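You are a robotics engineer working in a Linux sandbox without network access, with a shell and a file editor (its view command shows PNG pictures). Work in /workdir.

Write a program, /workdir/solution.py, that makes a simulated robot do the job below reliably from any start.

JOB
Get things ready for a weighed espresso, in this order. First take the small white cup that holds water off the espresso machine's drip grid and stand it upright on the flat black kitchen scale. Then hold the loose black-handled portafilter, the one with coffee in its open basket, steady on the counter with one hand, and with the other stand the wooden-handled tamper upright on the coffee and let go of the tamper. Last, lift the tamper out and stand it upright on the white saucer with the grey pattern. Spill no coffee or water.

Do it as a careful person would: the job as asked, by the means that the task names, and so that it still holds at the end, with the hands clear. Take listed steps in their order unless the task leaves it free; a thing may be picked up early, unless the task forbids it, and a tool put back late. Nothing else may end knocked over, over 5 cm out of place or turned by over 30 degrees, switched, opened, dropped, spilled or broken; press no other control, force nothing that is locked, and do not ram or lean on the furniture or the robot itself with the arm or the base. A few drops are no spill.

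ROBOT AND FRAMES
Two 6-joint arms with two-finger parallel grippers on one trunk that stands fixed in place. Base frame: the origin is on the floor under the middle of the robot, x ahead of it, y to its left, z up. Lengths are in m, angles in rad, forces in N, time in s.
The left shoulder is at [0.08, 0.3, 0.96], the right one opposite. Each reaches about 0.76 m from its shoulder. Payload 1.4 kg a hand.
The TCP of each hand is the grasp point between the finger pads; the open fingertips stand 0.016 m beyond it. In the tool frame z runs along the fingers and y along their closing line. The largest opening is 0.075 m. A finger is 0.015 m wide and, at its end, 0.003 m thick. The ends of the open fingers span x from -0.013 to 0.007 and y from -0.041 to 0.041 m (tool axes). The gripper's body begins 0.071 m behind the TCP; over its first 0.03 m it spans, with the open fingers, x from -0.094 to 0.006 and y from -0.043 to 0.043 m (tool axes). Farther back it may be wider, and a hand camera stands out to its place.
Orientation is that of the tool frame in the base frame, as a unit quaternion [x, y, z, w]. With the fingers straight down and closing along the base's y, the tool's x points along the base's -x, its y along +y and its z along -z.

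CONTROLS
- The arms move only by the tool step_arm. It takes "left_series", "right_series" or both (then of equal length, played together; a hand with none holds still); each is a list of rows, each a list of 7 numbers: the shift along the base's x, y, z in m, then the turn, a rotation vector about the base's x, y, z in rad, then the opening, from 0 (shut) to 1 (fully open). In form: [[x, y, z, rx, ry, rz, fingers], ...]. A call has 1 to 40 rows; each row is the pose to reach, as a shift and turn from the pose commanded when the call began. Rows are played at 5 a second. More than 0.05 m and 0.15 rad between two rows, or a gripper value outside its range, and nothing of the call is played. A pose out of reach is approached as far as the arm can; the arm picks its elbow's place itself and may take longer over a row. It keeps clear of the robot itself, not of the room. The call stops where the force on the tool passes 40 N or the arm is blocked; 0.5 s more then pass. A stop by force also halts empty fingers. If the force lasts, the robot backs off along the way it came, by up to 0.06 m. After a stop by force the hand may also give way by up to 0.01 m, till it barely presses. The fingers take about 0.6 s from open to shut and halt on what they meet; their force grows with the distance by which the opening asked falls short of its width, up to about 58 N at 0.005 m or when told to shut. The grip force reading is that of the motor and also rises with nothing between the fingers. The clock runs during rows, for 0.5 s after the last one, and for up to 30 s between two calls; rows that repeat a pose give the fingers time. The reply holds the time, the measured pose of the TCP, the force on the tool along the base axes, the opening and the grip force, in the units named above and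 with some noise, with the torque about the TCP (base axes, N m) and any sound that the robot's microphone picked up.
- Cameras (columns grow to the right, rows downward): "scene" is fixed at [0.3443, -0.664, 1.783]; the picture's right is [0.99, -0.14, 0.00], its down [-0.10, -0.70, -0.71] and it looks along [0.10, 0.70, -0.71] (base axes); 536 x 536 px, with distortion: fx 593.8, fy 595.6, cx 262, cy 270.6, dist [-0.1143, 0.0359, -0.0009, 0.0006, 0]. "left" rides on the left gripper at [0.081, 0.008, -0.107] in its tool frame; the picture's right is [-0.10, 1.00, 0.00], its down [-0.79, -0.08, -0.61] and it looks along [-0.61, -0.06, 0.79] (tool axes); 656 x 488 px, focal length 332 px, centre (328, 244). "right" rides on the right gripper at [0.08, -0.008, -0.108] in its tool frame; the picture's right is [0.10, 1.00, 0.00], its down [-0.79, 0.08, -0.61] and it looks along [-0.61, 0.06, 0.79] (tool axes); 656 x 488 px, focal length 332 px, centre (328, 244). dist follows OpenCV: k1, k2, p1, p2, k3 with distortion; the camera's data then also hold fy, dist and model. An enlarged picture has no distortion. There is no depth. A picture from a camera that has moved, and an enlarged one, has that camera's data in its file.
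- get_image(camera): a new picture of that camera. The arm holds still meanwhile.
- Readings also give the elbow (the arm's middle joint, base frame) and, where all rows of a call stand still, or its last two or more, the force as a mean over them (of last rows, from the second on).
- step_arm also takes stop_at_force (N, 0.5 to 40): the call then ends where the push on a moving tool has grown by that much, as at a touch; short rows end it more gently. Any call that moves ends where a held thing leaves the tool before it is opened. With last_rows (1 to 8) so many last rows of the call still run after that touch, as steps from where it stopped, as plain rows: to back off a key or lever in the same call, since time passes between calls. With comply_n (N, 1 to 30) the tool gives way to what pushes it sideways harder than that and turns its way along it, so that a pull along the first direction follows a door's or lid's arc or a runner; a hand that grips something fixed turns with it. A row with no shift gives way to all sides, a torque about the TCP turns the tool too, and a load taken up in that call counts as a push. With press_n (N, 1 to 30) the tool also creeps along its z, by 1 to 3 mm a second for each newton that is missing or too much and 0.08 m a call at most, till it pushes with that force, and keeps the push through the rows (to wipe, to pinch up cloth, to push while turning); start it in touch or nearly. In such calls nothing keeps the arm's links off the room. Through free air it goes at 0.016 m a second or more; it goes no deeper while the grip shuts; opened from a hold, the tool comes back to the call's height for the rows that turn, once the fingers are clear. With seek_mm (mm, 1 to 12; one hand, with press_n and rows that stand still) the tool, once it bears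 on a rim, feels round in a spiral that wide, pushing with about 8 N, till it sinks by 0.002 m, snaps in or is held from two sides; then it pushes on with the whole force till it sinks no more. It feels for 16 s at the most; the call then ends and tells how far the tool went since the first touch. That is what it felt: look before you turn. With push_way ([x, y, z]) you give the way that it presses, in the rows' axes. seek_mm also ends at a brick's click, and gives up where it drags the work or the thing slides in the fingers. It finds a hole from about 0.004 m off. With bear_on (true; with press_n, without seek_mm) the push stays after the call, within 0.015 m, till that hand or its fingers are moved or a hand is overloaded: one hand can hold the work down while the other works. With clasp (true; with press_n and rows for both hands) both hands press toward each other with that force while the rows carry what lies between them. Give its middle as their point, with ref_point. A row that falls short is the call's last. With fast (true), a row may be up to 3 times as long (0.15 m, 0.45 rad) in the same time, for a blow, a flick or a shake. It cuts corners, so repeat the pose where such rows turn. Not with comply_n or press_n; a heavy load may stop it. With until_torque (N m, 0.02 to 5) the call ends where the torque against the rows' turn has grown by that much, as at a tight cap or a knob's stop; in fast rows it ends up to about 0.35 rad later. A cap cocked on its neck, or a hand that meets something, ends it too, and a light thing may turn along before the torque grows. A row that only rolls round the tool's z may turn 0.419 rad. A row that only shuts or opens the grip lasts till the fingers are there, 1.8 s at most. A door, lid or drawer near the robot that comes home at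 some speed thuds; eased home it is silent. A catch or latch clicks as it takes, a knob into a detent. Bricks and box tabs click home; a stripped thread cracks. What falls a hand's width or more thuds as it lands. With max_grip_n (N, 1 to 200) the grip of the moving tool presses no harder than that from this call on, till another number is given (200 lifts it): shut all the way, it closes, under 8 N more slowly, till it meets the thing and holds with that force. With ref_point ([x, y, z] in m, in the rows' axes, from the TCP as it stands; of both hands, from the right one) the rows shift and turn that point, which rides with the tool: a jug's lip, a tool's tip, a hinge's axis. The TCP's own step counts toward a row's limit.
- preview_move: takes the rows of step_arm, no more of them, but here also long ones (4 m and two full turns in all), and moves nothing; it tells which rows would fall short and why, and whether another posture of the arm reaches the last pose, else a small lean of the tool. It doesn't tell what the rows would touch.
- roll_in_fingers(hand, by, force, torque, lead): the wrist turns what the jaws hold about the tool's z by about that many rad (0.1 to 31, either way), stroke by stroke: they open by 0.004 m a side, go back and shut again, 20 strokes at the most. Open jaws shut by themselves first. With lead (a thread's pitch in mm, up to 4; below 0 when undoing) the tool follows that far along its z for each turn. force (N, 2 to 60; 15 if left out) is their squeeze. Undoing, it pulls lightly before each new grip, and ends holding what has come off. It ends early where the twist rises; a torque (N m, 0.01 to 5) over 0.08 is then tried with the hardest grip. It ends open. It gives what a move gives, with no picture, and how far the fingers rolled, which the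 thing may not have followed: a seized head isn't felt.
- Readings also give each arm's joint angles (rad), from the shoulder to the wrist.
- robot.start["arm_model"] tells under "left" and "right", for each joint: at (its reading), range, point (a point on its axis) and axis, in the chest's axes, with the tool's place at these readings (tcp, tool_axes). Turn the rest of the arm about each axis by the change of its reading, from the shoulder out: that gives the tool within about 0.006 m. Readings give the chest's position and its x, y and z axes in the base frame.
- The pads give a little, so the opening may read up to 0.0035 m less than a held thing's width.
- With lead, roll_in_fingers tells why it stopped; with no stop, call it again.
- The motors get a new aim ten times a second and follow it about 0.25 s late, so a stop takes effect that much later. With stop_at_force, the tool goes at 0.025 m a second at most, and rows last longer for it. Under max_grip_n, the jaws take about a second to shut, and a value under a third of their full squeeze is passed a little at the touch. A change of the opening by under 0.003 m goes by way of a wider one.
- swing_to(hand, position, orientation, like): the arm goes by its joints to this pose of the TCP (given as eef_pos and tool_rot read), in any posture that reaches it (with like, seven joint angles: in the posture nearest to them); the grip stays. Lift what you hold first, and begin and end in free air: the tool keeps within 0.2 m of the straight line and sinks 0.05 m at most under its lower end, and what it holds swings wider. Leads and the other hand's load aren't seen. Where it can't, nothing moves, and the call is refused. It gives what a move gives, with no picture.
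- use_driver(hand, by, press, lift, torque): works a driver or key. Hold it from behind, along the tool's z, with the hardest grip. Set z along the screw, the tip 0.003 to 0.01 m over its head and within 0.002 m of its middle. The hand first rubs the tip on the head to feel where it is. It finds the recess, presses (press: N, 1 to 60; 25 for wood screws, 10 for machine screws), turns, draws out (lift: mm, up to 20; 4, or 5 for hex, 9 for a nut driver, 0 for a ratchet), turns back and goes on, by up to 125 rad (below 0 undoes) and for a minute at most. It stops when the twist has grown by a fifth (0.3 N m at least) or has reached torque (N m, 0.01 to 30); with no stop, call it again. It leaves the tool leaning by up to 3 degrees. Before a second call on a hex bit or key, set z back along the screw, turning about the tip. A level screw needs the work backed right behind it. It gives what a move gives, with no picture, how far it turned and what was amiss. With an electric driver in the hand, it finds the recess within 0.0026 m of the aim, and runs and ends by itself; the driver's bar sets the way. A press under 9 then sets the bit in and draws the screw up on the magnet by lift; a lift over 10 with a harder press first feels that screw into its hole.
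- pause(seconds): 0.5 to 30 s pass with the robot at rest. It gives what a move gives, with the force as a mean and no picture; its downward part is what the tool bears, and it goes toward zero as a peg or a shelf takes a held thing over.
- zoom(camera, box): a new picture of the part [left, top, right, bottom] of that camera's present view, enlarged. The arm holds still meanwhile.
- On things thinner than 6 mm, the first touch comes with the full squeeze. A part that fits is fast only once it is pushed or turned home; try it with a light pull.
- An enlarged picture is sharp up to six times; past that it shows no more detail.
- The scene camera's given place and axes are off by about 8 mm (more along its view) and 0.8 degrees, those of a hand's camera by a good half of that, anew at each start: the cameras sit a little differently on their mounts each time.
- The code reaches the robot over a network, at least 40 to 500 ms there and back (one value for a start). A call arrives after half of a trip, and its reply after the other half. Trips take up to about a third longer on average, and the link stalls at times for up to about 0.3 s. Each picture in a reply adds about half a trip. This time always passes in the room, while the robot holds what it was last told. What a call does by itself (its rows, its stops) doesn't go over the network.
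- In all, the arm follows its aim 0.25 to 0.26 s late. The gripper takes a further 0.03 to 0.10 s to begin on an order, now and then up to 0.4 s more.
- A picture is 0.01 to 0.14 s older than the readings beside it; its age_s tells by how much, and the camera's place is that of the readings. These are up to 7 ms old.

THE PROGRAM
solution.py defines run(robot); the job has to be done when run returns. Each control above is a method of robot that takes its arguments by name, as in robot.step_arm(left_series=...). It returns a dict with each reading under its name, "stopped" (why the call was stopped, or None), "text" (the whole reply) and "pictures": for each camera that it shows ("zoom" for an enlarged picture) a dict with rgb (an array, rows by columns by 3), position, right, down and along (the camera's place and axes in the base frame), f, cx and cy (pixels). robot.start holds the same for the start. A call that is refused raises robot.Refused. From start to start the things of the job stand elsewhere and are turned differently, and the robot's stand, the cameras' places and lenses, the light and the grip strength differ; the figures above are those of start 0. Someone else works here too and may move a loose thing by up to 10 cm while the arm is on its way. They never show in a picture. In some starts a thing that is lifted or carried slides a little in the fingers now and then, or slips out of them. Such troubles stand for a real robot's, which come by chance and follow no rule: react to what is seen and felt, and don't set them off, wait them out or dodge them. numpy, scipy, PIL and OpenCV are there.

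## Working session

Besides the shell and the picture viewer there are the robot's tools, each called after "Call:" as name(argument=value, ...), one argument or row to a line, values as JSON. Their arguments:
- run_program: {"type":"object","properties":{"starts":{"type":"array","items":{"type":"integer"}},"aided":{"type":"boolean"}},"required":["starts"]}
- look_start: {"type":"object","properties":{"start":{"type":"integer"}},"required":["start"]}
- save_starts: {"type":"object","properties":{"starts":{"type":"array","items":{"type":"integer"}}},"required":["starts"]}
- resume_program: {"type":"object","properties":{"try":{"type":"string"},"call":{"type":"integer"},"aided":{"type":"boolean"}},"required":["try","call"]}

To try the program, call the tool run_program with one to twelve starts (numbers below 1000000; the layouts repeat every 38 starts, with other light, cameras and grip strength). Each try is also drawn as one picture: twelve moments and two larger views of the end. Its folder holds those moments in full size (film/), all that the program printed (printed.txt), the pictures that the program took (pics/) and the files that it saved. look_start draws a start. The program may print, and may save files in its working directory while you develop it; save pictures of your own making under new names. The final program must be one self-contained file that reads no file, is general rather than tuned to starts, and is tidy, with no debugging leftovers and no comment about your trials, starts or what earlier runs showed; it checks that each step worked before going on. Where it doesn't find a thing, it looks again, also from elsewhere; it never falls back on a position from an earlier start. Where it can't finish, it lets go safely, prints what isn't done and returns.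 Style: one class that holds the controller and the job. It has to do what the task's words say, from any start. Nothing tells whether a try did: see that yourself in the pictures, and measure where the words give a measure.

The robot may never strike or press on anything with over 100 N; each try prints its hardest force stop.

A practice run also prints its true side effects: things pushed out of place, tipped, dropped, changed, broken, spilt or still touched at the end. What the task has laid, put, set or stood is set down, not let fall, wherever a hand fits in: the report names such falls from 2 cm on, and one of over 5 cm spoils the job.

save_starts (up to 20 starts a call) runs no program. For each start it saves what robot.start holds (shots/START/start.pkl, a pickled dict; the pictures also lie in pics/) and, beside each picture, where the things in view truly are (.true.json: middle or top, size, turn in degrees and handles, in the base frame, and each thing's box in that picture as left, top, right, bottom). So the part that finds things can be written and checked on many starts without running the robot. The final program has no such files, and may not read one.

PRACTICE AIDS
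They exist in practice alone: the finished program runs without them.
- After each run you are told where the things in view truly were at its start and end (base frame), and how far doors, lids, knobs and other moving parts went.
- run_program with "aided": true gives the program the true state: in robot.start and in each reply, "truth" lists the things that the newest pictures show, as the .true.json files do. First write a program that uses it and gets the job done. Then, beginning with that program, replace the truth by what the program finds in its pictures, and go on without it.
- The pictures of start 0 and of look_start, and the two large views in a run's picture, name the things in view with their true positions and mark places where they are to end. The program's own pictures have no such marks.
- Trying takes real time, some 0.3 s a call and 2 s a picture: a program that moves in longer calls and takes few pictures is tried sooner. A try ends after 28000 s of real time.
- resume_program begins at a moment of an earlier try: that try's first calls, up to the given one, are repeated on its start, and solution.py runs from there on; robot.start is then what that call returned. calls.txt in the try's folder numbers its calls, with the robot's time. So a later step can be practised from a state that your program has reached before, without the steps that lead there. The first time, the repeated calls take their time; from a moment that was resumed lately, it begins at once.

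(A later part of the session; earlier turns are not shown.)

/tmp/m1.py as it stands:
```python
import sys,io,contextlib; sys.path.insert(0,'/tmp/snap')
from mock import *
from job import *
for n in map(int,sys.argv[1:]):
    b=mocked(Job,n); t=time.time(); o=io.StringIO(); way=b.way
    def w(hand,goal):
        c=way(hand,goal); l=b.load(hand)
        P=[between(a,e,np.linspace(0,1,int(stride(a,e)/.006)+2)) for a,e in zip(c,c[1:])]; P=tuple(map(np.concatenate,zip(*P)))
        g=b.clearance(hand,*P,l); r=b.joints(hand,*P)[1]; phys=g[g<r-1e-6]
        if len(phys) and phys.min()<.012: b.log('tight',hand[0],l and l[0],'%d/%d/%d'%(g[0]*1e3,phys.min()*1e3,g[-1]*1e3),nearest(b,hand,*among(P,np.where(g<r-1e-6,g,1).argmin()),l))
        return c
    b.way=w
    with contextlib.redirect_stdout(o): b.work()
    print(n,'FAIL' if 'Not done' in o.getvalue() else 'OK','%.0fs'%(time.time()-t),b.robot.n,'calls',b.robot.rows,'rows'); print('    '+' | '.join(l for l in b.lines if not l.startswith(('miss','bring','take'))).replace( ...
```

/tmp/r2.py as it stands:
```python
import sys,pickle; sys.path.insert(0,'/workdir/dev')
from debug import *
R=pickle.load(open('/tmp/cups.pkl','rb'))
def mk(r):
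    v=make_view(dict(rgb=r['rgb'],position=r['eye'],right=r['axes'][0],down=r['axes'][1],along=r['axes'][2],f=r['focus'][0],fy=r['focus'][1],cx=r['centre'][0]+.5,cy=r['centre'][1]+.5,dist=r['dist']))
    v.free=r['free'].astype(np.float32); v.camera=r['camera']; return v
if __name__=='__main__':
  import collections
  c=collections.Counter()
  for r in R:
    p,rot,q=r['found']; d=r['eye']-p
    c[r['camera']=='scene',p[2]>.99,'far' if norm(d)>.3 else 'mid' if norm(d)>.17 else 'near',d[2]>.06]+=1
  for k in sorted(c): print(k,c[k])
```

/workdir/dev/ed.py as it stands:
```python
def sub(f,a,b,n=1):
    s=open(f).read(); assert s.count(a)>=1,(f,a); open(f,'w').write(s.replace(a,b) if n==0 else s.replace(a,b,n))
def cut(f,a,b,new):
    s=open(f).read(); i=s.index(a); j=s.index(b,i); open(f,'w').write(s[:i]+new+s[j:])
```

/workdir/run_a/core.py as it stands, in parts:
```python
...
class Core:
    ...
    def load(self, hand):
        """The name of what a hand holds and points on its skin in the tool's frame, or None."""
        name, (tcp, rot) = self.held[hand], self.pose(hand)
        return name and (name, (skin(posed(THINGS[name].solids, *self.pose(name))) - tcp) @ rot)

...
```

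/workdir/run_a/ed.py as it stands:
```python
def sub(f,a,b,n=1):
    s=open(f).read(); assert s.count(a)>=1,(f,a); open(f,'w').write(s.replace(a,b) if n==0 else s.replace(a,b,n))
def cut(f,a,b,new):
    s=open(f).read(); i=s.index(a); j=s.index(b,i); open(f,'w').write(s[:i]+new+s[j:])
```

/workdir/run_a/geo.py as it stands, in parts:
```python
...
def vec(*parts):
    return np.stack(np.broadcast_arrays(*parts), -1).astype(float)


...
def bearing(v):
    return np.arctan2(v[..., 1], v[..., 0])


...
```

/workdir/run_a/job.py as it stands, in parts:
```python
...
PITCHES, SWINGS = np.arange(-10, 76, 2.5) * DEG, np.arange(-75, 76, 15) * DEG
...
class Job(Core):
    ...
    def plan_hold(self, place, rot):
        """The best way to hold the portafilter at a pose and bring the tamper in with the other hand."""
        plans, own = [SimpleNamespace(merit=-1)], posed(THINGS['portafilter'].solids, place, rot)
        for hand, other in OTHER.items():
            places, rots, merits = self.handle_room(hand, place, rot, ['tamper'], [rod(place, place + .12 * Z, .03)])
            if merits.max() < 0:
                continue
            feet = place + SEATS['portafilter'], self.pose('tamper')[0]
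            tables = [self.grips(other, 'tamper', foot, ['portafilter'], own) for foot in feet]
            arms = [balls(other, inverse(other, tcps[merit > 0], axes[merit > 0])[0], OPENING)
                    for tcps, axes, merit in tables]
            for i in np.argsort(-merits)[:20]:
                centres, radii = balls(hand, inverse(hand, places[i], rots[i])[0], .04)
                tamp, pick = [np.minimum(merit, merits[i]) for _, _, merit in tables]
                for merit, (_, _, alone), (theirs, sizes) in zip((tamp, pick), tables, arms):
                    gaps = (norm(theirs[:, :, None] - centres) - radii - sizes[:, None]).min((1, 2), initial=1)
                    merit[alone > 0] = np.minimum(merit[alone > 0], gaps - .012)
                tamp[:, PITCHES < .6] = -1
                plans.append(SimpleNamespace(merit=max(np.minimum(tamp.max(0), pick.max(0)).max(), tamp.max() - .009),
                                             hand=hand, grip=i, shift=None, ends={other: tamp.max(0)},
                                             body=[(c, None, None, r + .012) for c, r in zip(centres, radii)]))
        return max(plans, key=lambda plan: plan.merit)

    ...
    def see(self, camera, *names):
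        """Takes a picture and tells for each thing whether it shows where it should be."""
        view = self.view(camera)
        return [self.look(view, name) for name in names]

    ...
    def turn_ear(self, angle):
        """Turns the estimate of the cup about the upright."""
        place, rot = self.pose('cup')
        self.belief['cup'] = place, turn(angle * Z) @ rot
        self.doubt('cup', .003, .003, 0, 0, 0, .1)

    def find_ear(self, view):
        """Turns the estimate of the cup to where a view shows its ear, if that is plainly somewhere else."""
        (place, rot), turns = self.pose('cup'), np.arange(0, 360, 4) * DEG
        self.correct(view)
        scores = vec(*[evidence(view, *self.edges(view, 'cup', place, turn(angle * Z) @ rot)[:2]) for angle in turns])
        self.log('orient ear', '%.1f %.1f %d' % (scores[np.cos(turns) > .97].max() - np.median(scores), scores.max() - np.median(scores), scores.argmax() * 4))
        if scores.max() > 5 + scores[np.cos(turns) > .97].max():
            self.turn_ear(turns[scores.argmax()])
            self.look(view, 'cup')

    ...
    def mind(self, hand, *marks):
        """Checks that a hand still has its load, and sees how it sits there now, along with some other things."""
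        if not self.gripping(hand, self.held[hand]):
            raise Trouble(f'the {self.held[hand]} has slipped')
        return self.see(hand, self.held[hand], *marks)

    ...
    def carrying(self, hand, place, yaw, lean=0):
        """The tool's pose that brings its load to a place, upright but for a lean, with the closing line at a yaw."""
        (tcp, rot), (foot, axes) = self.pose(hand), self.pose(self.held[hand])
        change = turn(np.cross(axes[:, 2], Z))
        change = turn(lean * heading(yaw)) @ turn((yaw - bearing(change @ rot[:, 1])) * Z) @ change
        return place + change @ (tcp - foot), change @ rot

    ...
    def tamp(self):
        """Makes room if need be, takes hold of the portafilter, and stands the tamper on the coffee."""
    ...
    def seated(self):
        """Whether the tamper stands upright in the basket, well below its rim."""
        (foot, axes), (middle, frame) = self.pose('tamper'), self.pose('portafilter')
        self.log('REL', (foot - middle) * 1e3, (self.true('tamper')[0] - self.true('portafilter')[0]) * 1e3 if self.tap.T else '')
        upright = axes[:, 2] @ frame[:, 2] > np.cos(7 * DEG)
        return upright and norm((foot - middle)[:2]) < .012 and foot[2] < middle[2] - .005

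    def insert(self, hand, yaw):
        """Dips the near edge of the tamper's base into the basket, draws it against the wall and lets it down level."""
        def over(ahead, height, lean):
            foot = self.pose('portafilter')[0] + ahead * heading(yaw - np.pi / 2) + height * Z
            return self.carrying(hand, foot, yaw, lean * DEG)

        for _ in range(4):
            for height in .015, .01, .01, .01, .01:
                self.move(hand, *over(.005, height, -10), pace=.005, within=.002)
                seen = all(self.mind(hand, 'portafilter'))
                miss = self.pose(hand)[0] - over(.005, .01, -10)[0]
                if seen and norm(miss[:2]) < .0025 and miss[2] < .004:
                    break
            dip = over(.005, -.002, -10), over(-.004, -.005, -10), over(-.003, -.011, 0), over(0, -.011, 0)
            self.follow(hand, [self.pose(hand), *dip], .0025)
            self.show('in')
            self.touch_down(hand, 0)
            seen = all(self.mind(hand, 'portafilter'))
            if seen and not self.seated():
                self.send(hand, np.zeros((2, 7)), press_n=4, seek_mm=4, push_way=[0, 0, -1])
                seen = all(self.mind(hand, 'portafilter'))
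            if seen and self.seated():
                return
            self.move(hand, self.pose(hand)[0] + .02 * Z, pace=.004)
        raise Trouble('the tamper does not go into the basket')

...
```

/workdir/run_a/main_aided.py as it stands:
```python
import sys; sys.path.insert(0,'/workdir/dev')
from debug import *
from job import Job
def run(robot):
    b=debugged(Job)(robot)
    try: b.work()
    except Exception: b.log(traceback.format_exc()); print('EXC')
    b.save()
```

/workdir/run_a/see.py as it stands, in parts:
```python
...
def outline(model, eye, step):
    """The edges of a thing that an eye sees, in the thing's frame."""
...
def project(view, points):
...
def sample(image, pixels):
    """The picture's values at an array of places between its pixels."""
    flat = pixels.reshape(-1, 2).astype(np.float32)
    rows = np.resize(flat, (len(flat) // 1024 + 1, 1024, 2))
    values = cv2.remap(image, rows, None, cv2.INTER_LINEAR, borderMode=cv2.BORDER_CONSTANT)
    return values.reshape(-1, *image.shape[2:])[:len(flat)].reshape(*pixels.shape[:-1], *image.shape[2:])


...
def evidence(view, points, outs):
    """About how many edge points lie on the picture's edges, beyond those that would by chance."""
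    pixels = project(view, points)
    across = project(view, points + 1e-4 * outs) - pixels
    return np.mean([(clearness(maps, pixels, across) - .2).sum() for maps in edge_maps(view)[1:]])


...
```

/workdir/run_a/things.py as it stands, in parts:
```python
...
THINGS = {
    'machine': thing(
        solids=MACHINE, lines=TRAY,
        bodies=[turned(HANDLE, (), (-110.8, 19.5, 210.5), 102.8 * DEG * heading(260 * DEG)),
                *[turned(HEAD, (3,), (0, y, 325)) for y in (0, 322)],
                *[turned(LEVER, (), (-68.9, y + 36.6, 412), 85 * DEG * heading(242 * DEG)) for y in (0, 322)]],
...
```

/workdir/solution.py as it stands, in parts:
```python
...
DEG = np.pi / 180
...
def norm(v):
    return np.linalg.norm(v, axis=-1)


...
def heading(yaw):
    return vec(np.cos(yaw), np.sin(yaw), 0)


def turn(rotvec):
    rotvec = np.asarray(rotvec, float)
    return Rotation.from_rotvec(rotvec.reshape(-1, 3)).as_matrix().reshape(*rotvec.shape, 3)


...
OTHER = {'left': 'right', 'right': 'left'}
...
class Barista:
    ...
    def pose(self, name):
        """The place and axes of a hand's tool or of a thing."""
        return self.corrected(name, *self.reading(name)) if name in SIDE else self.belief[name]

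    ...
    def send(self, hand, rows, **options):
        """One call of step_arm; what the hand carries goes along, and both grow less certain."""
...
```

View /tmp/a.png

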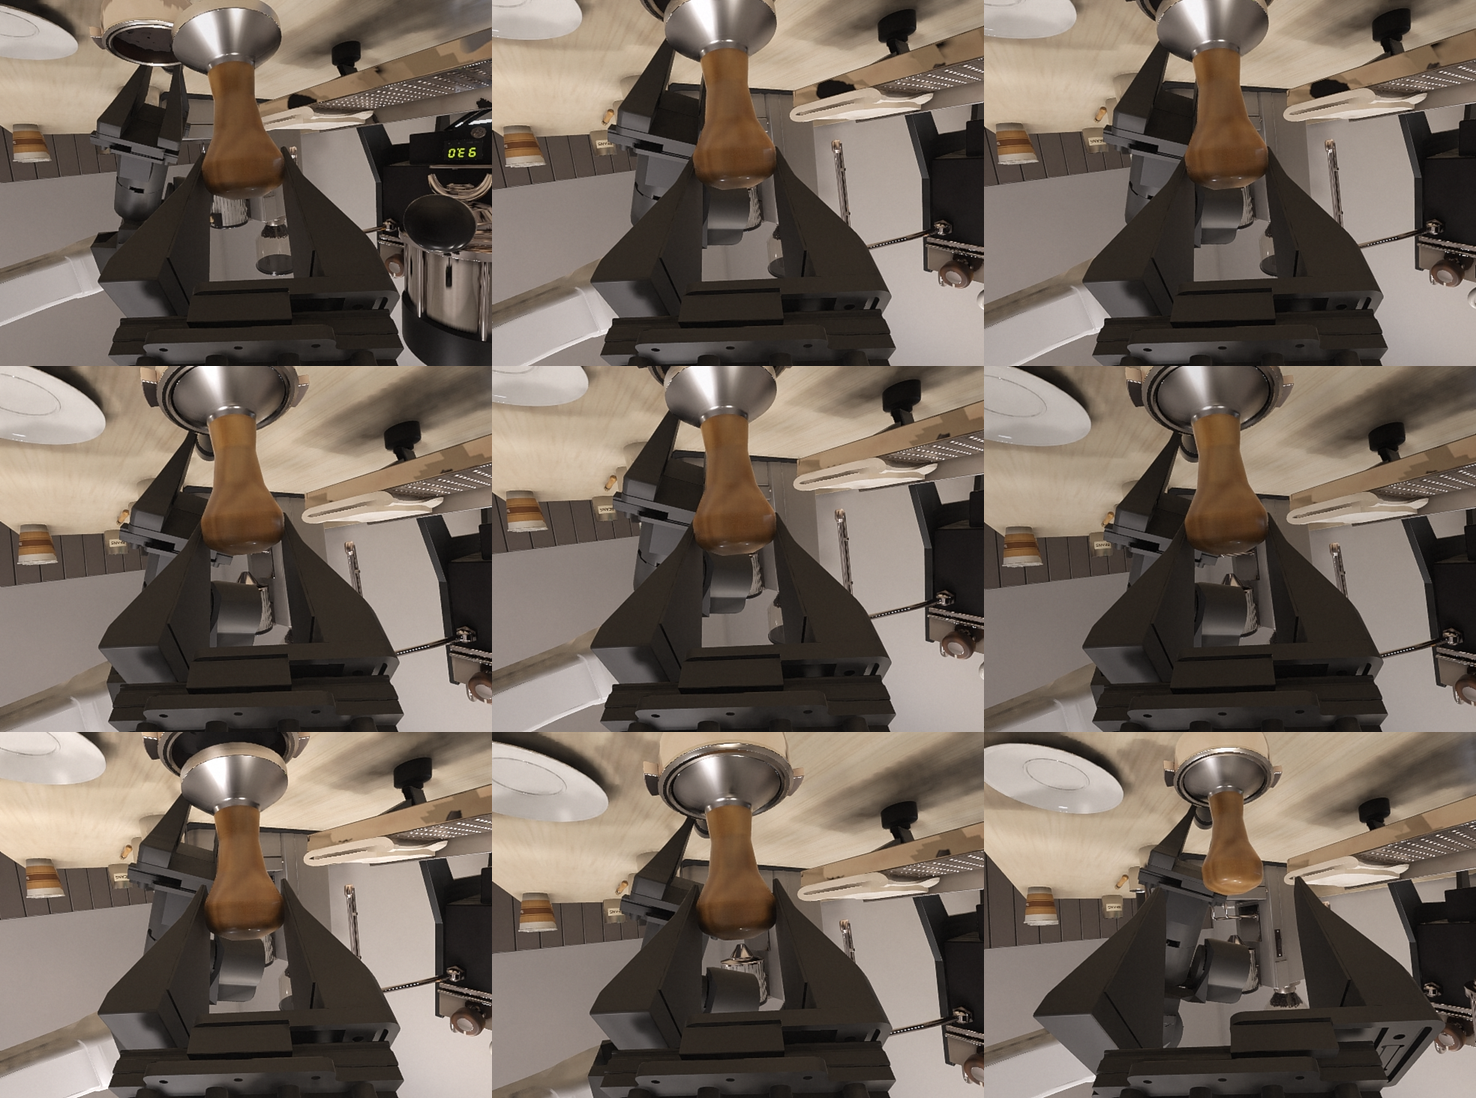

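View /tmp/b.png

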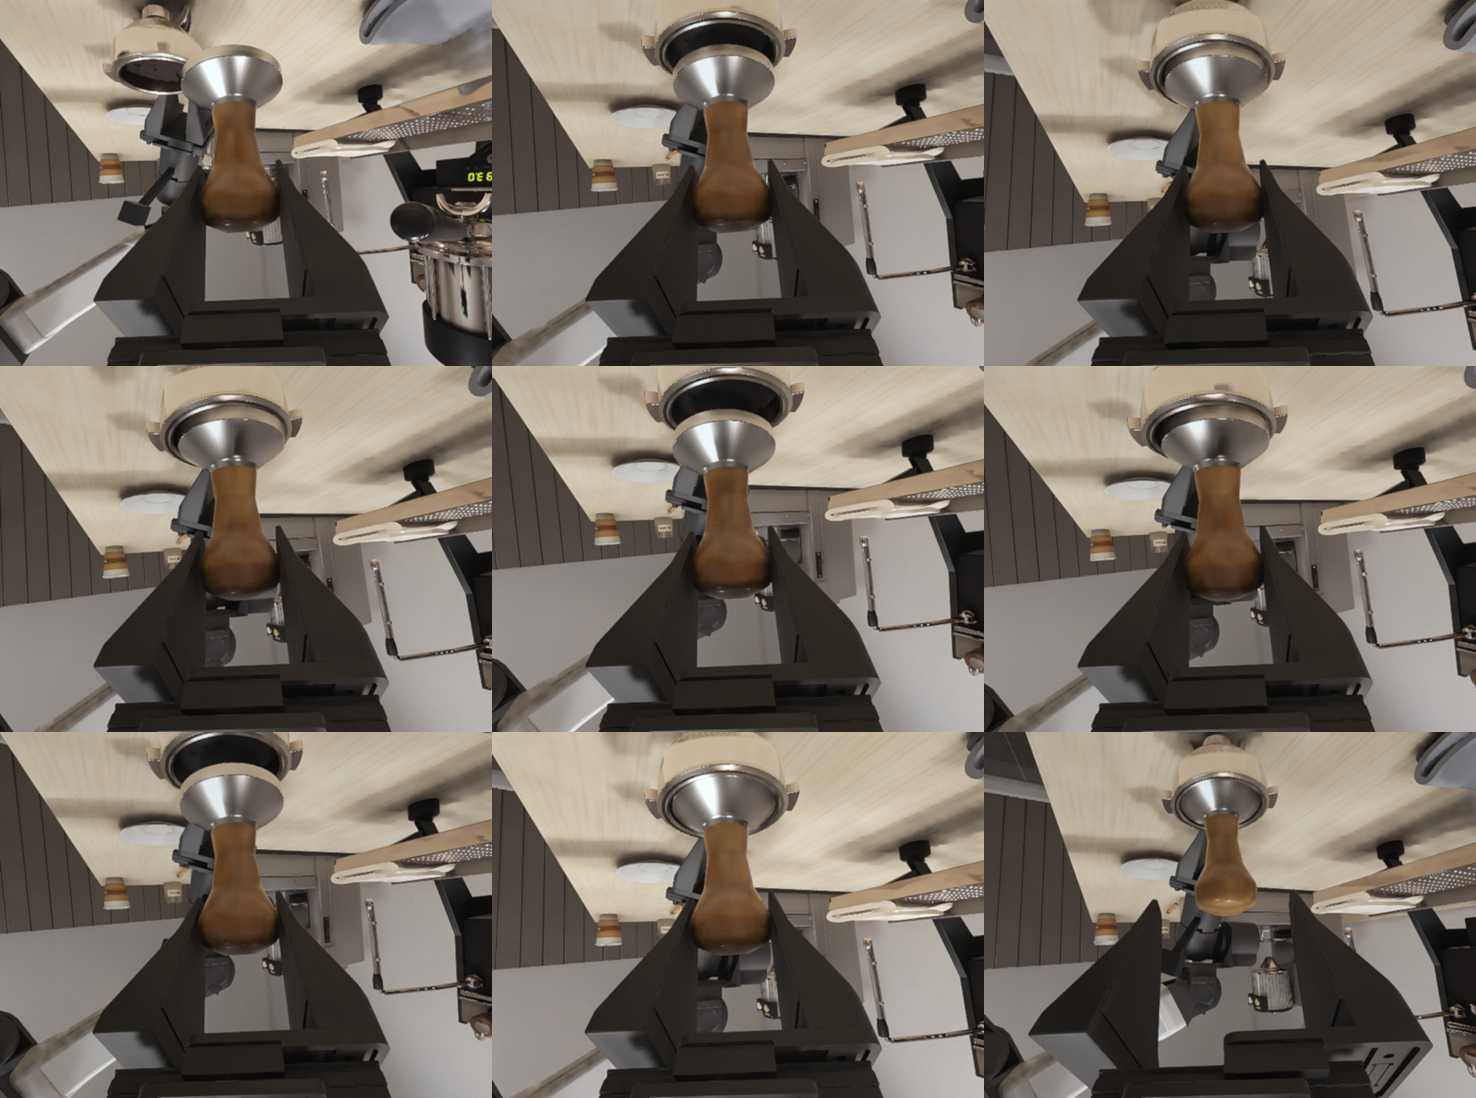

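```bash
cd /workdir; grep -h "^REL" runs/03[1-5]*/log.txt | wc -l; python - <<'E'
import glob,re
for f in sorted(glob.glob('/workdir/runs/03[1-5]*/log.txt')):
    L=open(f).read().split('\n'); o=[]
    for l in L:
        if l.startswith('REL'):
            v=[float(x) for x in re.findall(r'-?\d+\.?\d*(?:e-?\d+)?',l)]; s='(%.0f %.0f %.0f|%.0f %.0f %.0f)'%tuple(v[:6])
            if not o or o[-1]!=s: o.append(s)
        if 'seek_mm' in l: o.append('SEEK')
        if l.startswith('** in'): o.append('in')
        if l.startswith('take tamper'): p=re.findall(r'int64\((\d+)\)',l); last=-10+2.5*int(p[1]) if len(p)>1 else 0
        if l.startswith('** in') and o.count('in')==1: o.insert(0,'p%d'%last)
    print(f.split('/')[-2],' '.join(o))
E
```

```text
64
031_start193 p52 in (3 -2 -9|2 -0 -8) (2 0 -8|1 -0 -8)
031_start196 p35 in (0 -2 -8|-0 -2 -8) (1 1 -7|-1 0 -8)
031_start198 p52 in (0 -3 -9|0 -1 -8) (0 -1 -8|-1 -1 -8)
031_start199 p50 in (4 -2 -9|2 -1 -8) (4 1 -8|2 -0 -8)
031_start200 
031_start201 p40 in (3 -4 -9|1 -2 -8) (2 -3 -8|1 -0 -8)
031_start203 p52 in (3 -3 -9|2 -1 -8) (3 0 -8|1 -0 -8)
031_start204 p37 in (2 3 -8|1 1 -8) (2 0 -7|0 -1 -8)
031_start205 p42 in (1 -0 -7|0 -1 -8) (1 3 -7|-0 -0 -8)
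031_start211 p35 in (3 -0 -2|2 1 -1) in (3 -2 -3|1 -0 -2) in (3 -2 -3|2 -0 -2) in (2 -1 -2|1 0 -2) in (2 -1 -9|2 -1 -8) (2 -0 -8|1 1 -8)
031_start212 p47 in (1 -2 -8|0 -1 -8) (-1 -0 -7|-1 0 -8)
031_start213 p52 in (1 -2 -8|1 -1 -8) (1 1 -8|-0 0 -8)
032_start211 
033_start211 SEEK (6 -6 -9|4 -5 -8) (6 -4 -7|2 -2 -8)
034_start214 p52 in (3 -2 -9|2 -0 -8) (2 1 -8|1 0 -8)
034_start215 p52 in (4 -4 -9|2 -2 -8) (2 -2 -8|1 -0 -8)
034_start216 p35 in (1 -3 -8|1 -2 -8) (2 -3 -8|2 -1 -8)
034_start217 p52 in (1 -1 -8|1 -2 -8) (-0 1 -7|-0 -1 -8)
034_start218 p37 in (2 -3 -9|2 -1 -8) (3 -0 -8|2 0 -8)
034_start220 p47 in (1 -2 -8|0 1 -8) (2 1 -8|-0 2 -8)
034_start221 p52 in (4 -3 -7|3 -2 -8) (3 -0 -7|2 -0 -8)
034_start222 p35 in (2 -3 -8|0 -1 -8) (3 -2 -7|2 -2 -8)
034_start224 p40 in (1 -2 -8|1 -1 -8) (3 -2 -7|3 -0 -8)
034_start225 p45 in (1 -2 -8|1 -1 -8) (2 1 -8|1 -0 -8)
034_start227 p47 in (2 -1 -9|2 -0 -8) (3 -1 -8|2 -0 -8)
034_start238 p37 in (2 -3 -8|2 -2 -8) (5 -2 -8|3 -2 -8)
035_start221 
```

```bash
cd /workdir; cat > /tmp/p3.py <<'E'
import sys; sys.path.insert(0,'/workdir/dev')
from ed import sub
import os; os.chdir('/workdir/dev')
sub('job.py','''            foot = self.pose('portafilter')[0] + ahead * heading(yaw - np.pi / 2) + height * Z
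            return self.carrying(hand, foot, yaw, lean * DEG)

        for _ in range(4):
''','''            foot = self.pose('portafilter')[0] + turn(yaw * Z) @ (aside, -ahead, height)
            return self.carrying(hand, foot, yaw, lean * DEG)

        def seen():
            return all(self.mind(hand, 'portafilter')) or all(self.see(OTHER[hand], 'portafilter', 'tamper'))

        aside = 0
        for _ in range(4):
''')
sub('job.py','''                seen = all(self.mind(hand, 'portafilter'))
                miss = self.pose(hand)[0] - over(.005, .01, -10)[0]
                if seen and norm(miss[:2]) < .0025 and miss[2] < .004:
''','''                sure = seen()
                miss = self.pose(hand)[0] - over(.005, .01, -10)[0]
                if sure and norm(miss[:2]) < .0025 and miss[2] < .004:
''')
sub('job.py','''            seen = all(self.mind(hand, 'portafilter'))
            if seen and not self.seated():
                self.send(hand, np.zeros((2, 7)), press_n=4, seek_mm=4, push_way=[0, 0, -1])
                seen = all(self.mind(hand, 'portafilter'))
            if seen and self.seated():
''','''            sure = seen()
            if sure and not self.seated():
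                aside -= np.clip((self.pose('tamper')[0] - self.pose('portafilter')[0]) @ heading(yaw), -.003, .003)
                self.send(hand, np.zeros((2, 7)), press_n=4, seek_mm=4, push_way=[0, 0, -1])
                sure = seen()
            if sure and self.seated():
''')
sub('job.py','''                tamp[:, PITCHES < .6] = -1
''','''                tamp[:, PITCHES < .6] = -1
                tamp -= .02 * (PITCHES - .8).clip(0)  # a steep hand's camera hardly sees the basket
''')
E
python /tmp/p3.py; python mont.py /tmp/a.png 3 0.7 runs/038_start322/pics/119_right.png runs/038_start326/pics/111_right.png runs/038_start322/pics/221_right.png; cp dev/*.py run_a/; sed 's#/workdir/dev#/workdir/run_a#' dev/main_aided.py > solution.py; cp dev/*.py /tmp/snap/; (OMP_NUM_THREADS=1 python /tmp/m1.py 18 22 > /tmp/o1 2>&1; cat /tmp/o1)
```

```text
18 OK 56s 91 calls 911 rows
    cup left [0.393 0.45  0.905] 0.0170 p7 | cup left 0.0191 p37 | hold -1.000 | turn () right 76 [ 0.52  -0.04   0.973] -65 shift 0.011 hold 0.018 1 | tight r pf 0/0/31 room0-load | hold 0.018 | tamper left 0.0175 p37 | tamper left 0.0234 p27 | off [[ 0.0108  0.0039 -0.0003]
 [-0.0403 -0.0902 -0.0004]] | back (np.float64(0.010780786357631042), 'right', np.int64(76)) [0. 0. 0.] | tight r pf 26/0/0 room0-load | tight r pf 34/0/0 room0-load | off [[-0.0002 -0.0001 -0.0004]
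 [-0.0002  0.0001 -0.0005]]
22 OK 66s 96 calls 915 rows
    cup left [0.393 0.35  0.905] 0.0178 p7 | cup left 0.0189 p40 | hold 0.004 | turn () right 68 [ 0.45  -0.12   0.973] -65 shift 0.019 hold 0.017 1 | turn () right 68 [ 0.45  -0.08   0.973] -65 shift 0.019 hold 0.022 2 | hold 0.022 | tamper left 0.0220 p45 | tamper left [ 0.358 -0.15   0.905] 0.0245 p45 | tamper right 0.0250 p52 | off [[ 0.0058  0.0249 -0.0002]
 [-0.0458 -0.0488 -0.0003]] | back (np.float64(0.01915023314475358), 'right', np.int64(68)) [0. 0. 0.] | off [[-0.0002 -0.0002 -0.0003]
 [-0.0002 -0.0002 -0.0004]]
```

View /tmp/a.png

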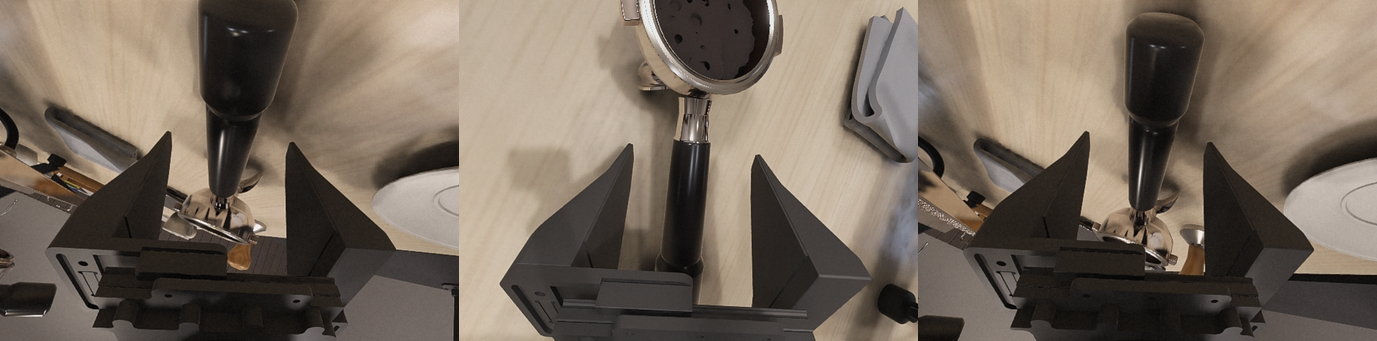

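Call:
run_program(
  starts=[322,326],
  aided=true,
)

```text
start 322: the program ran to its end; ended at 653 s after 217 calls; force stops 0; side effects: none; picture: runs/042_start322/film.png
truly, at the start (base frame, m): espresso cup middle [0.772, 0.237, 1.032], turned -98.0 degrees; kitchen scale pan top [0.478, 0.28, 0.923], turned -90.0 degrees; portafilter middle [0.579, -0.035, 0.938], turned 98.0 degrees; tamper middle [0.386, 0.138, 0.948], turned 74.0 degrees; left portafilter top [0.509, -0.044, 0.955], turned 98.0 degrees; saucer middle [0.422, -0.194, 0.913], turned -102.0 degrees; kitchen scale tare button middle [0.374, 0.225, 0.924], slid to -0.0 (shut 0.0, open 0.002); kitchen scale middle [0.46, 0.28, 0.914], turned -90.0 degrees; steel milk jug middle [0.598, -0.43, 0.96], turned -95.0 degrees; dosing cup middle [0.6, -0.58, 0.935], turned -90.0 degrees; dry rag middle [0.668, 0.131, 0.917], its own corners [[0.611, 0.19, 0.908], [0.607, 0.18, 0.914], [0.591, 0.169, 0.915], [0.612, 0.189, 0.924]], 29% lying open
truly, at the end (base frame, m): espresso cup middle [0.485, 0.271, 0.95], turned -53.0 degrees; kitchen scale pan top [0.478, 0.28, 0.923], turned -90.0 degrees; portafilter middle [0.565, -0.062, 0.938], turned 94.0 degrees; tamper middle [0.42, -0.194, 0.953], turned 76.0 degrees; left portafilter top [0.494, -0.067, 0.955], turned 94.0 degrees; saucer middle [0.422, -0.194, 0.913], turned -102.0 degrees; kitchen scale tare button middle [0.374, 0.225, 0.924], slid to -0.0 (shut 0.0, open 0.002); kitchen scale middle [0.46, 0.28, 0.914], turned -90.0 degrees; steel milk jug middle [0.598, -0.43, 0.96], turned -95.0 degrees; dosing cup middle [0.6, -0.58, 0.935], turned -90.0 degrees
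truly, parts that move: kitchen scale tare button slides from 0 (shut) to 2 (open) mm: -0 at the start, -0 to -0 on the way, -0 at the end; hot water spout turns from -24 (shut) to 24 (open) degrees: 0 at the start, 0 to 0 on the way, 0 at the end; left brew lever turns from -28 (shut) to 28 (open) degrees: -28 at the start, -28 to -28 on the way, -28 at the end; right brew lever turns from -28 (shut) to 28 (open) degrees: -28 at the start, -28 to -28 on the way, -28 at the end; left temperature up key slides from 0 (shut) to 1 (open) mm: -0 at the start, -0 to -0 on the way, -0 at the end; left group heater switch turns from 20 (shut) to -20 (open) degrees: -20 at the start, -20 to -20 on the way, -20 at the end; left temperature down key slides from 0 (shut) to 1 (open) mm: -0 at the start, -0 to -0 on the way, -0 at the end; pressure needle turns from -135 (shut) to 135 (open) degrees: -17 at the start, -17 to -17 on the way, -17 at the end
Trouble with standing the tamper on the coffee: the right arm was stopped in row 8 (right hand): the held thing left the tool; the commanded pose is now the measured one.
Trouble with standing the tamper on the coffee: the tamper is not where it was.
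Trouble with putting the portafilter back: the right arm was stopped in row 10 (right hand): the held thing left the tool; the commanded pose is now the measured one.

start 326: the program ran to its end; ended at 546 s after 187 calls; force stops 0; side effects: none; picture: runs/042_start326/film.png
truly, at the start (base frame, m): espresso cup middle [0.772, 0.137, 1.032], turned -98.0 degrees; kitchen scale pan top [0.478, 0.18, 0.923], turned -90.0 degrees; portafilter middle [0.515, -0.112, 0.938], turned 85.0 degrees; tamper middle [0.44, 0.05, 0.948], turned 95.0 degrees; left portafilter top [0.444, -0.105, 0.955], turned 85.0 degrees; saucer middle [0.448, -0.388, 0.913], turned 123.0 degrees; kitchen scale tare button middle [0.374, 0.125, 0.924], slid to -0.0 (shut 0.0, open 0.002); kitchen scale middle [0.46, 0.18, 0.914], turned -90.0 degrees; steel milk jug middle [0.598, -0.53, 0.96], turned -95.0 degrees; dosing cup middle [0.6, -0.68, 0.935], turned -90.0 degrees; top barista drawers barista drawer middle [0.55, 0.58, 0.779], slid to 0.0 (shut 0.0, open 0.475)
truly, at the end (base frame, m): espresso cup middle [0.488, 0.172, 0.95], turned -47.0 degrees; kitchen scale pan top [0.478, 0.18, 0.923], turned -90.0 degrees; portafilter middle [0.516, -0.113, 0.938], turned 85.0 degrees; tamper middle [0.444, -0.39, 0.953], turned 12.0 degrees; left portafilter top [0.446, -0.107, 0.955], turned 85.0 degrees; saucer middle [0.448, -0.388, 0.913], turned 124.0 degrees; kitchen scale middle [0.46, 0.18, 0.914], turned -90.0 degrees; kitchen scale tare button middle [0.374, 0.125, 0.924], slid to -0.0 (shut 0.0, open 0.002); steel milk jug middle [0.598, -0.53, 0.96], turned -95.0 degrees
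truly, parts that move: kitchen scale tare button slides from 0 (shut) to 2 (open) mm: -0 at the start, -0 to -0 on the way, -0 at the end; top barista drawers barista drawer slides from 0 (shut) to 475 (open) mm: 0 at the start, 0 to 0 on the way, 0 at the end; hot water spout turns from -24 (shut) to 24 (open) degrees: 0 at the start, 0 to 0 on the way, 0 at the end; left brew lever turns from -28 (shut) to 28 (open) degrees: -28 at the start, -28 to -28 on the way, -28 at the end; right brew lever turns from -28 (shut) to 28 (open) degrees: -28 at the start, -28 to -28 on the way, -28 at the end; main switch turns from -35 (shut) to 35 (open) degrees: 35 at the start, 35 to 35 on the way, 35 at the end; boiler down key slides from 0 (shut) to 1 (open) mm: -0 at the start, -0 to -0 on the way, -0 at the end; left temperature up key slides from 0 (shut) to 1 (open) mm: -0 at the start, -0 to -0 on the way, -0 at the end
```

```bash
cd /workdir; for s in 322 326; do echo == $s; grep -E "^REL|^\*\* in|seek_mm|^plan|TROUBLE|^take cup|orient ear" runs/042_start$s/log.txt | cut -c1-130 | sed 's/np.int64//g'; done; python build.py solution.py; cp solution.py bak/solution_v3.py; awk 'length>120{print FILENAME": "FNR": "$0}' solution.py; python -m pyflakes solution.py 2>/dev/null | head
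```

```text
== 322
plan cup left [0.3869 0.45   0.905 ] 0.0159 pitch 7
take cup left ((5), (7)) 0.0194
orient ear 11.6 11.6 4
take cup left ((5), (7)) 0.0195
plan cup left None 0.0190 pitch 40
take cup left ((0), (20)) 0.0231
orient ear -4.2 5.3 236
take cup left ((2), (19)) 0.0151
orient ear 0.4 5.7 224
take cup left ((2), (19)) 0.0233
TROUBLE the right arm was stopped in row 8 (right hand): the held thing left the tool; the commanded pose is now the measured one
plan tamper left None 0.0061 pitch 45
TROUBLE the tamper is not where it was
plan tamper left None 0.0066 pitch 45
** in espresso cup [0.485, 0.271, 0.95] y-53 t0 portafilter [0.552, -0.084, 0.938] y42 t2 tamper [0.505, -0.031, 1.008] y63 t1
REL [ 0.5376  0.4345 -8.5461] [-0.0048  1.1137 -7.9998]
REL [ 0.5376  0.4345 -8.5461] [-0.0048  1.1137 -7.9998]
REL [ 0.2794 -1.243  -7.2585] [-0.4902 -0.0087 -7.9265]
plan tamper left None 0.0241 pitch 40
TROUBLE the right arm was stopped in row 10 (right hand): the held thing left the tool; the commanded pose is now the measured one
== 326
plan cup left [0.3896 0.35   0.905 ] 0.0176 pitch 10
take cup left ((5), (8)) 0.0212
orient ear 12.6 12.6 4
take cup left ((5), (8)) 0.0212
plan cup left None 0.0189 pitch 40
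take cup left ((1), (20)) 0.0231
orient ear 4.0 6.0 344
take cup left ((1), (20)) 0.0231
plan tamper left None 0.0220 pitch 45
** in espresso cup [0.488, 0.172, 0.95] y-47 t0 portafilter [0.472, -0.148, 0.938] y26 t2 tamper [0.441, -0.084, 1.008] y55 t1
REL [ 0.5325 -2.2224 -8.2124] [ 0.7255 -0.6457 -7.9624]
REL [ 0.5325 -2.2224 -8.2124] [ 0.7255 -0.6457 -7.9624]
REL [ 1.5562  0.652  -7.7841] [-0.3505  0.8158 -7.9396]
plan tamper left [0.3547 0.     0.905 ] 0.0245 pitch 45
plan tamper right None 0.0250 pitch 52
1750 lines, 1 long
solution.py: 1390:             # An ear in a finger's way is met level with its top and pushed round, so that the finger isn't caught in it.
```

```bash
cd /workdir; sed -i "s/# An ear in a finger's way is met level with its top and pushed round, so that the finger isn't caught in it./# An ear in a finger's way is met at its top and pushed round, so that the finger can't get caught in it./" dev/job.py; python - <<'E'
import sys,pickle; sys.path.insert(0,'/workdir/dev')
from debug import *
R=pickle.load(open('/workdir/runs/042_start322/rec.pkl','rb'))
for r in R:
    if r['name']=='cup' and r['prior'] is not None and r['found']:
        print(r['k'],r['call'],r['camera'],'prior %d found %d q%.2f true %d view %d'%(bearing(r['prior'][1][:,0])/DEG,bearing(r['found'][1][:,0])/DEG,r['found'][2],r['true'][1]/DEG,bearing(r['found'][0]-r['eye'])/DEG))
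E
```

```text
31 4 left prior -98 found -100 q0.77 true -98 view -5
32 4 left prior -98 found -103 q0.77 true -98 view -5
33 5 right prior -99 found -99 q0.64 true -98 view 42
34 5 right prior -99 found -101 q0.66 true -98 view 43
35 8 left prior -99 found -97 q0.87 true -98 view -7
38 11 left prior -99 found -97 q0.89 true -98 view -7
39 13 left prior -98 found -97 q0.87 true -98 view -7
40 15 left prior -70 found -76 q0.75 true -76 view -8
41 15 left prior -70 found -77 q0.76 true -76 view -8
42 17 left prior -76 found -68 q0.73 true -70 view -8
43 20 left prior -76 found -75 q0.62 true -66 view -9
44 20 left prior -76 found -69 q0.61 true -66 view -9
45 22 left prior -67 found -67 q0.86 true -58 view 0
46 24 left prior -65 found -63 q0.89 true -55 view 2
47 26 left prior -76 found -75 q0.73 true -66 view -9
48 28 left prior -76 found -76 q0.91 true -66 view -9
49 32 left prior -77 found -74 q0.89 true -66 view -8
50 34 left prior -75 found -77 q0.78 true -66 view -53
51 34 left prior -75 found -106 q0.68 true -66 view -53
52 34 left prior 159 found 155 q0.65 true -66 view -52
53 34 left prior 159 found 159 q0.60 true -66 view -53
54 36 left prior 155 found 157 q0.66 true -66 view -22
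55 36 left prior 155 found 162 q0.66 true -66 view -22
56 36 left prior 20 found 10 q0.71 true -66 view -23
57 36 left prior 20 found 20 q0.70 true -66 view -23
58 38 left prior 14 found 8 q0.75 true -66 view -24
59 38 left prior 14 found -8 q0.75 true -66 view -24
60 40 left prior 14 found 10 q0.81 true -66 view -23
61 42 left prior 13 found 12 q0.90 true -66 view -24
62 45 left prior 14 found 14 q0.85 true -66 view -23
63 47 left prior 31 found 30 q0.88 true -49 view -6
65 51 left prior 31 found 35 q0.94 true -49 view -6
66 53 left prior 31 found 31 q0.81 true -53 view -6
67 57 left prior 31 found 34 q0.87 true -53 view -6
92 80 scene prior 32 found 34 q0.71 true -53 view 65
93 80 scene prior 32 found 38 q0.68 true -53 view 65
94 81 left prior 33 found 34 q0.72 true -53 view -4
95 81 left prior 33 found 35 q0.71 true -53 view -4
116 101 scene prior 33 found 36 q0.70 true -53 view 65
117 101 scene prior 33 found 35 q0.69 true -53 view 65
118 102 left prior 34 found 38 q0.75 true -53 view -5
119 102 left prior 34 found 26 q0.74 true -53 view -5
174 191 scene prior 35 found 37 q0.72 true -53 view 65
175 191 scene prior 35 found 35 q0.71 true -53 view 65
176 192 left prior 35 found 35 q0.73 true -53 view -4
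177 192 left prior 35 found 34 q0.72 true -53 view -4
```

```bash
cd /workdir; cat > /tmp/r6.py <<'E'
import sys,pickle; sys.path.insert(0,'/tmp')
from r2 import *
def edges(v,p,rot):
    step=max(.4*.004,2*norm(v.eye-p)/v.focus[0]); P,O=outline(THINGS['cup'],(v.eye-p)@rot,step); P,O=p+P@rot.T,O@rot.T
    s=sample(v.free,project(v,P))>.99; return P[s],O[s]
Q=pickle.load(open('/workdir/runs/042_start322/rec.pkl','rb')); turns=np.arange(0,360,8)*DEG
for r in Q:
    if r['k'] in (50,52,56):
        v=mk(r)
        for tag,(p,rot) in (('prior',r['prior']),('found',r['found'][:2])):
            rot=rot@turn((r['true'][1]-bearing(rot[:,0]))*Z)
            for how,f in (('room',lambda a:turn(a*Z)@rot),('own',lambda a:rot@turn(a*Z))):
                s=vec(*[evidence(v,*edges(v,p,f(a))) for a in turns]); near=s[np.cos(turns)>.97].max()
                print(r['k'],tag,how,'tilt %.1f'%(np.arccos(rot[2,2])/DEG),'margin over the true ear %.1f at %d'%(s.max()-near,s.argmax()*8))
E
OMP_NUM_THREADS=1 python /tmp/r6.py
```

```text
50 prior room tilt 3.9 margin over the true ear 37.4 at 152
50 prior own tilt 3.9 margin over the true ear 3.4 at 64
50 found room tilt 0.6 margin over the true ear 4.0 at 176
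50 found own tilt 0.6 margin over the true ear 1.6 at 328
52 prior room tilt 1.7 margin over the true ear 0.2 at 16
52 prior own tilt 1.7 margin over the true ear 2.1 at 328
52 found room tilt 1.6 margin over the true ear 3.7 at 312
52 found own tilt 1.6 margin over the true ear 1.2 at 328
56 prior room tilt 0.7 margin over the true ear 0.5 at 88
56 prior own tilt 0.7 margin over the true ear 0.4 at 88
56 found room tilt 1.9 margin over the true ear 0.0 at 0
56 found own tilt 1.9 margin over the true ear 0.0 at 0
```

```bash
cd /workdir; cat > /tmp/p4.py <<'E'
import sys; sys.path.insert(0,'/workdir/dev')
from ed import sub
import os; os.chdir('/workdir/dev')
sub('job.py',"self.edges(view, 'cup', place, turn(angle * Z) @ rot)","self.edges(view, 'cup', place, rot @ turn(angle * Z))")
sub('job.py','''        """Turns the estimate of the cup about the upright."""
        place, rot = self.pose('cup')
        self.belief['cup'] = place, turn(angle * Z) @ rot
''','''        """Turns the estimate of the cup about its axis."""
        place, rot = self.pose('cup')
        self.belief['cup'] = place, rot @ turn(angle * Z)
''')
E
python /tmp/p4.py; python build.py solution.py; cp solution.py bak/solution_v3.py; python -c "import solution"; grep -n "self.log\|self.show\|self.note\|open(" solution.py
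```

```text
1750 lines, 0 long
1334:                if found and (name != 'portafilter' or self.find_handle(*views) > .85 and self.shows_coffee(views)):
```

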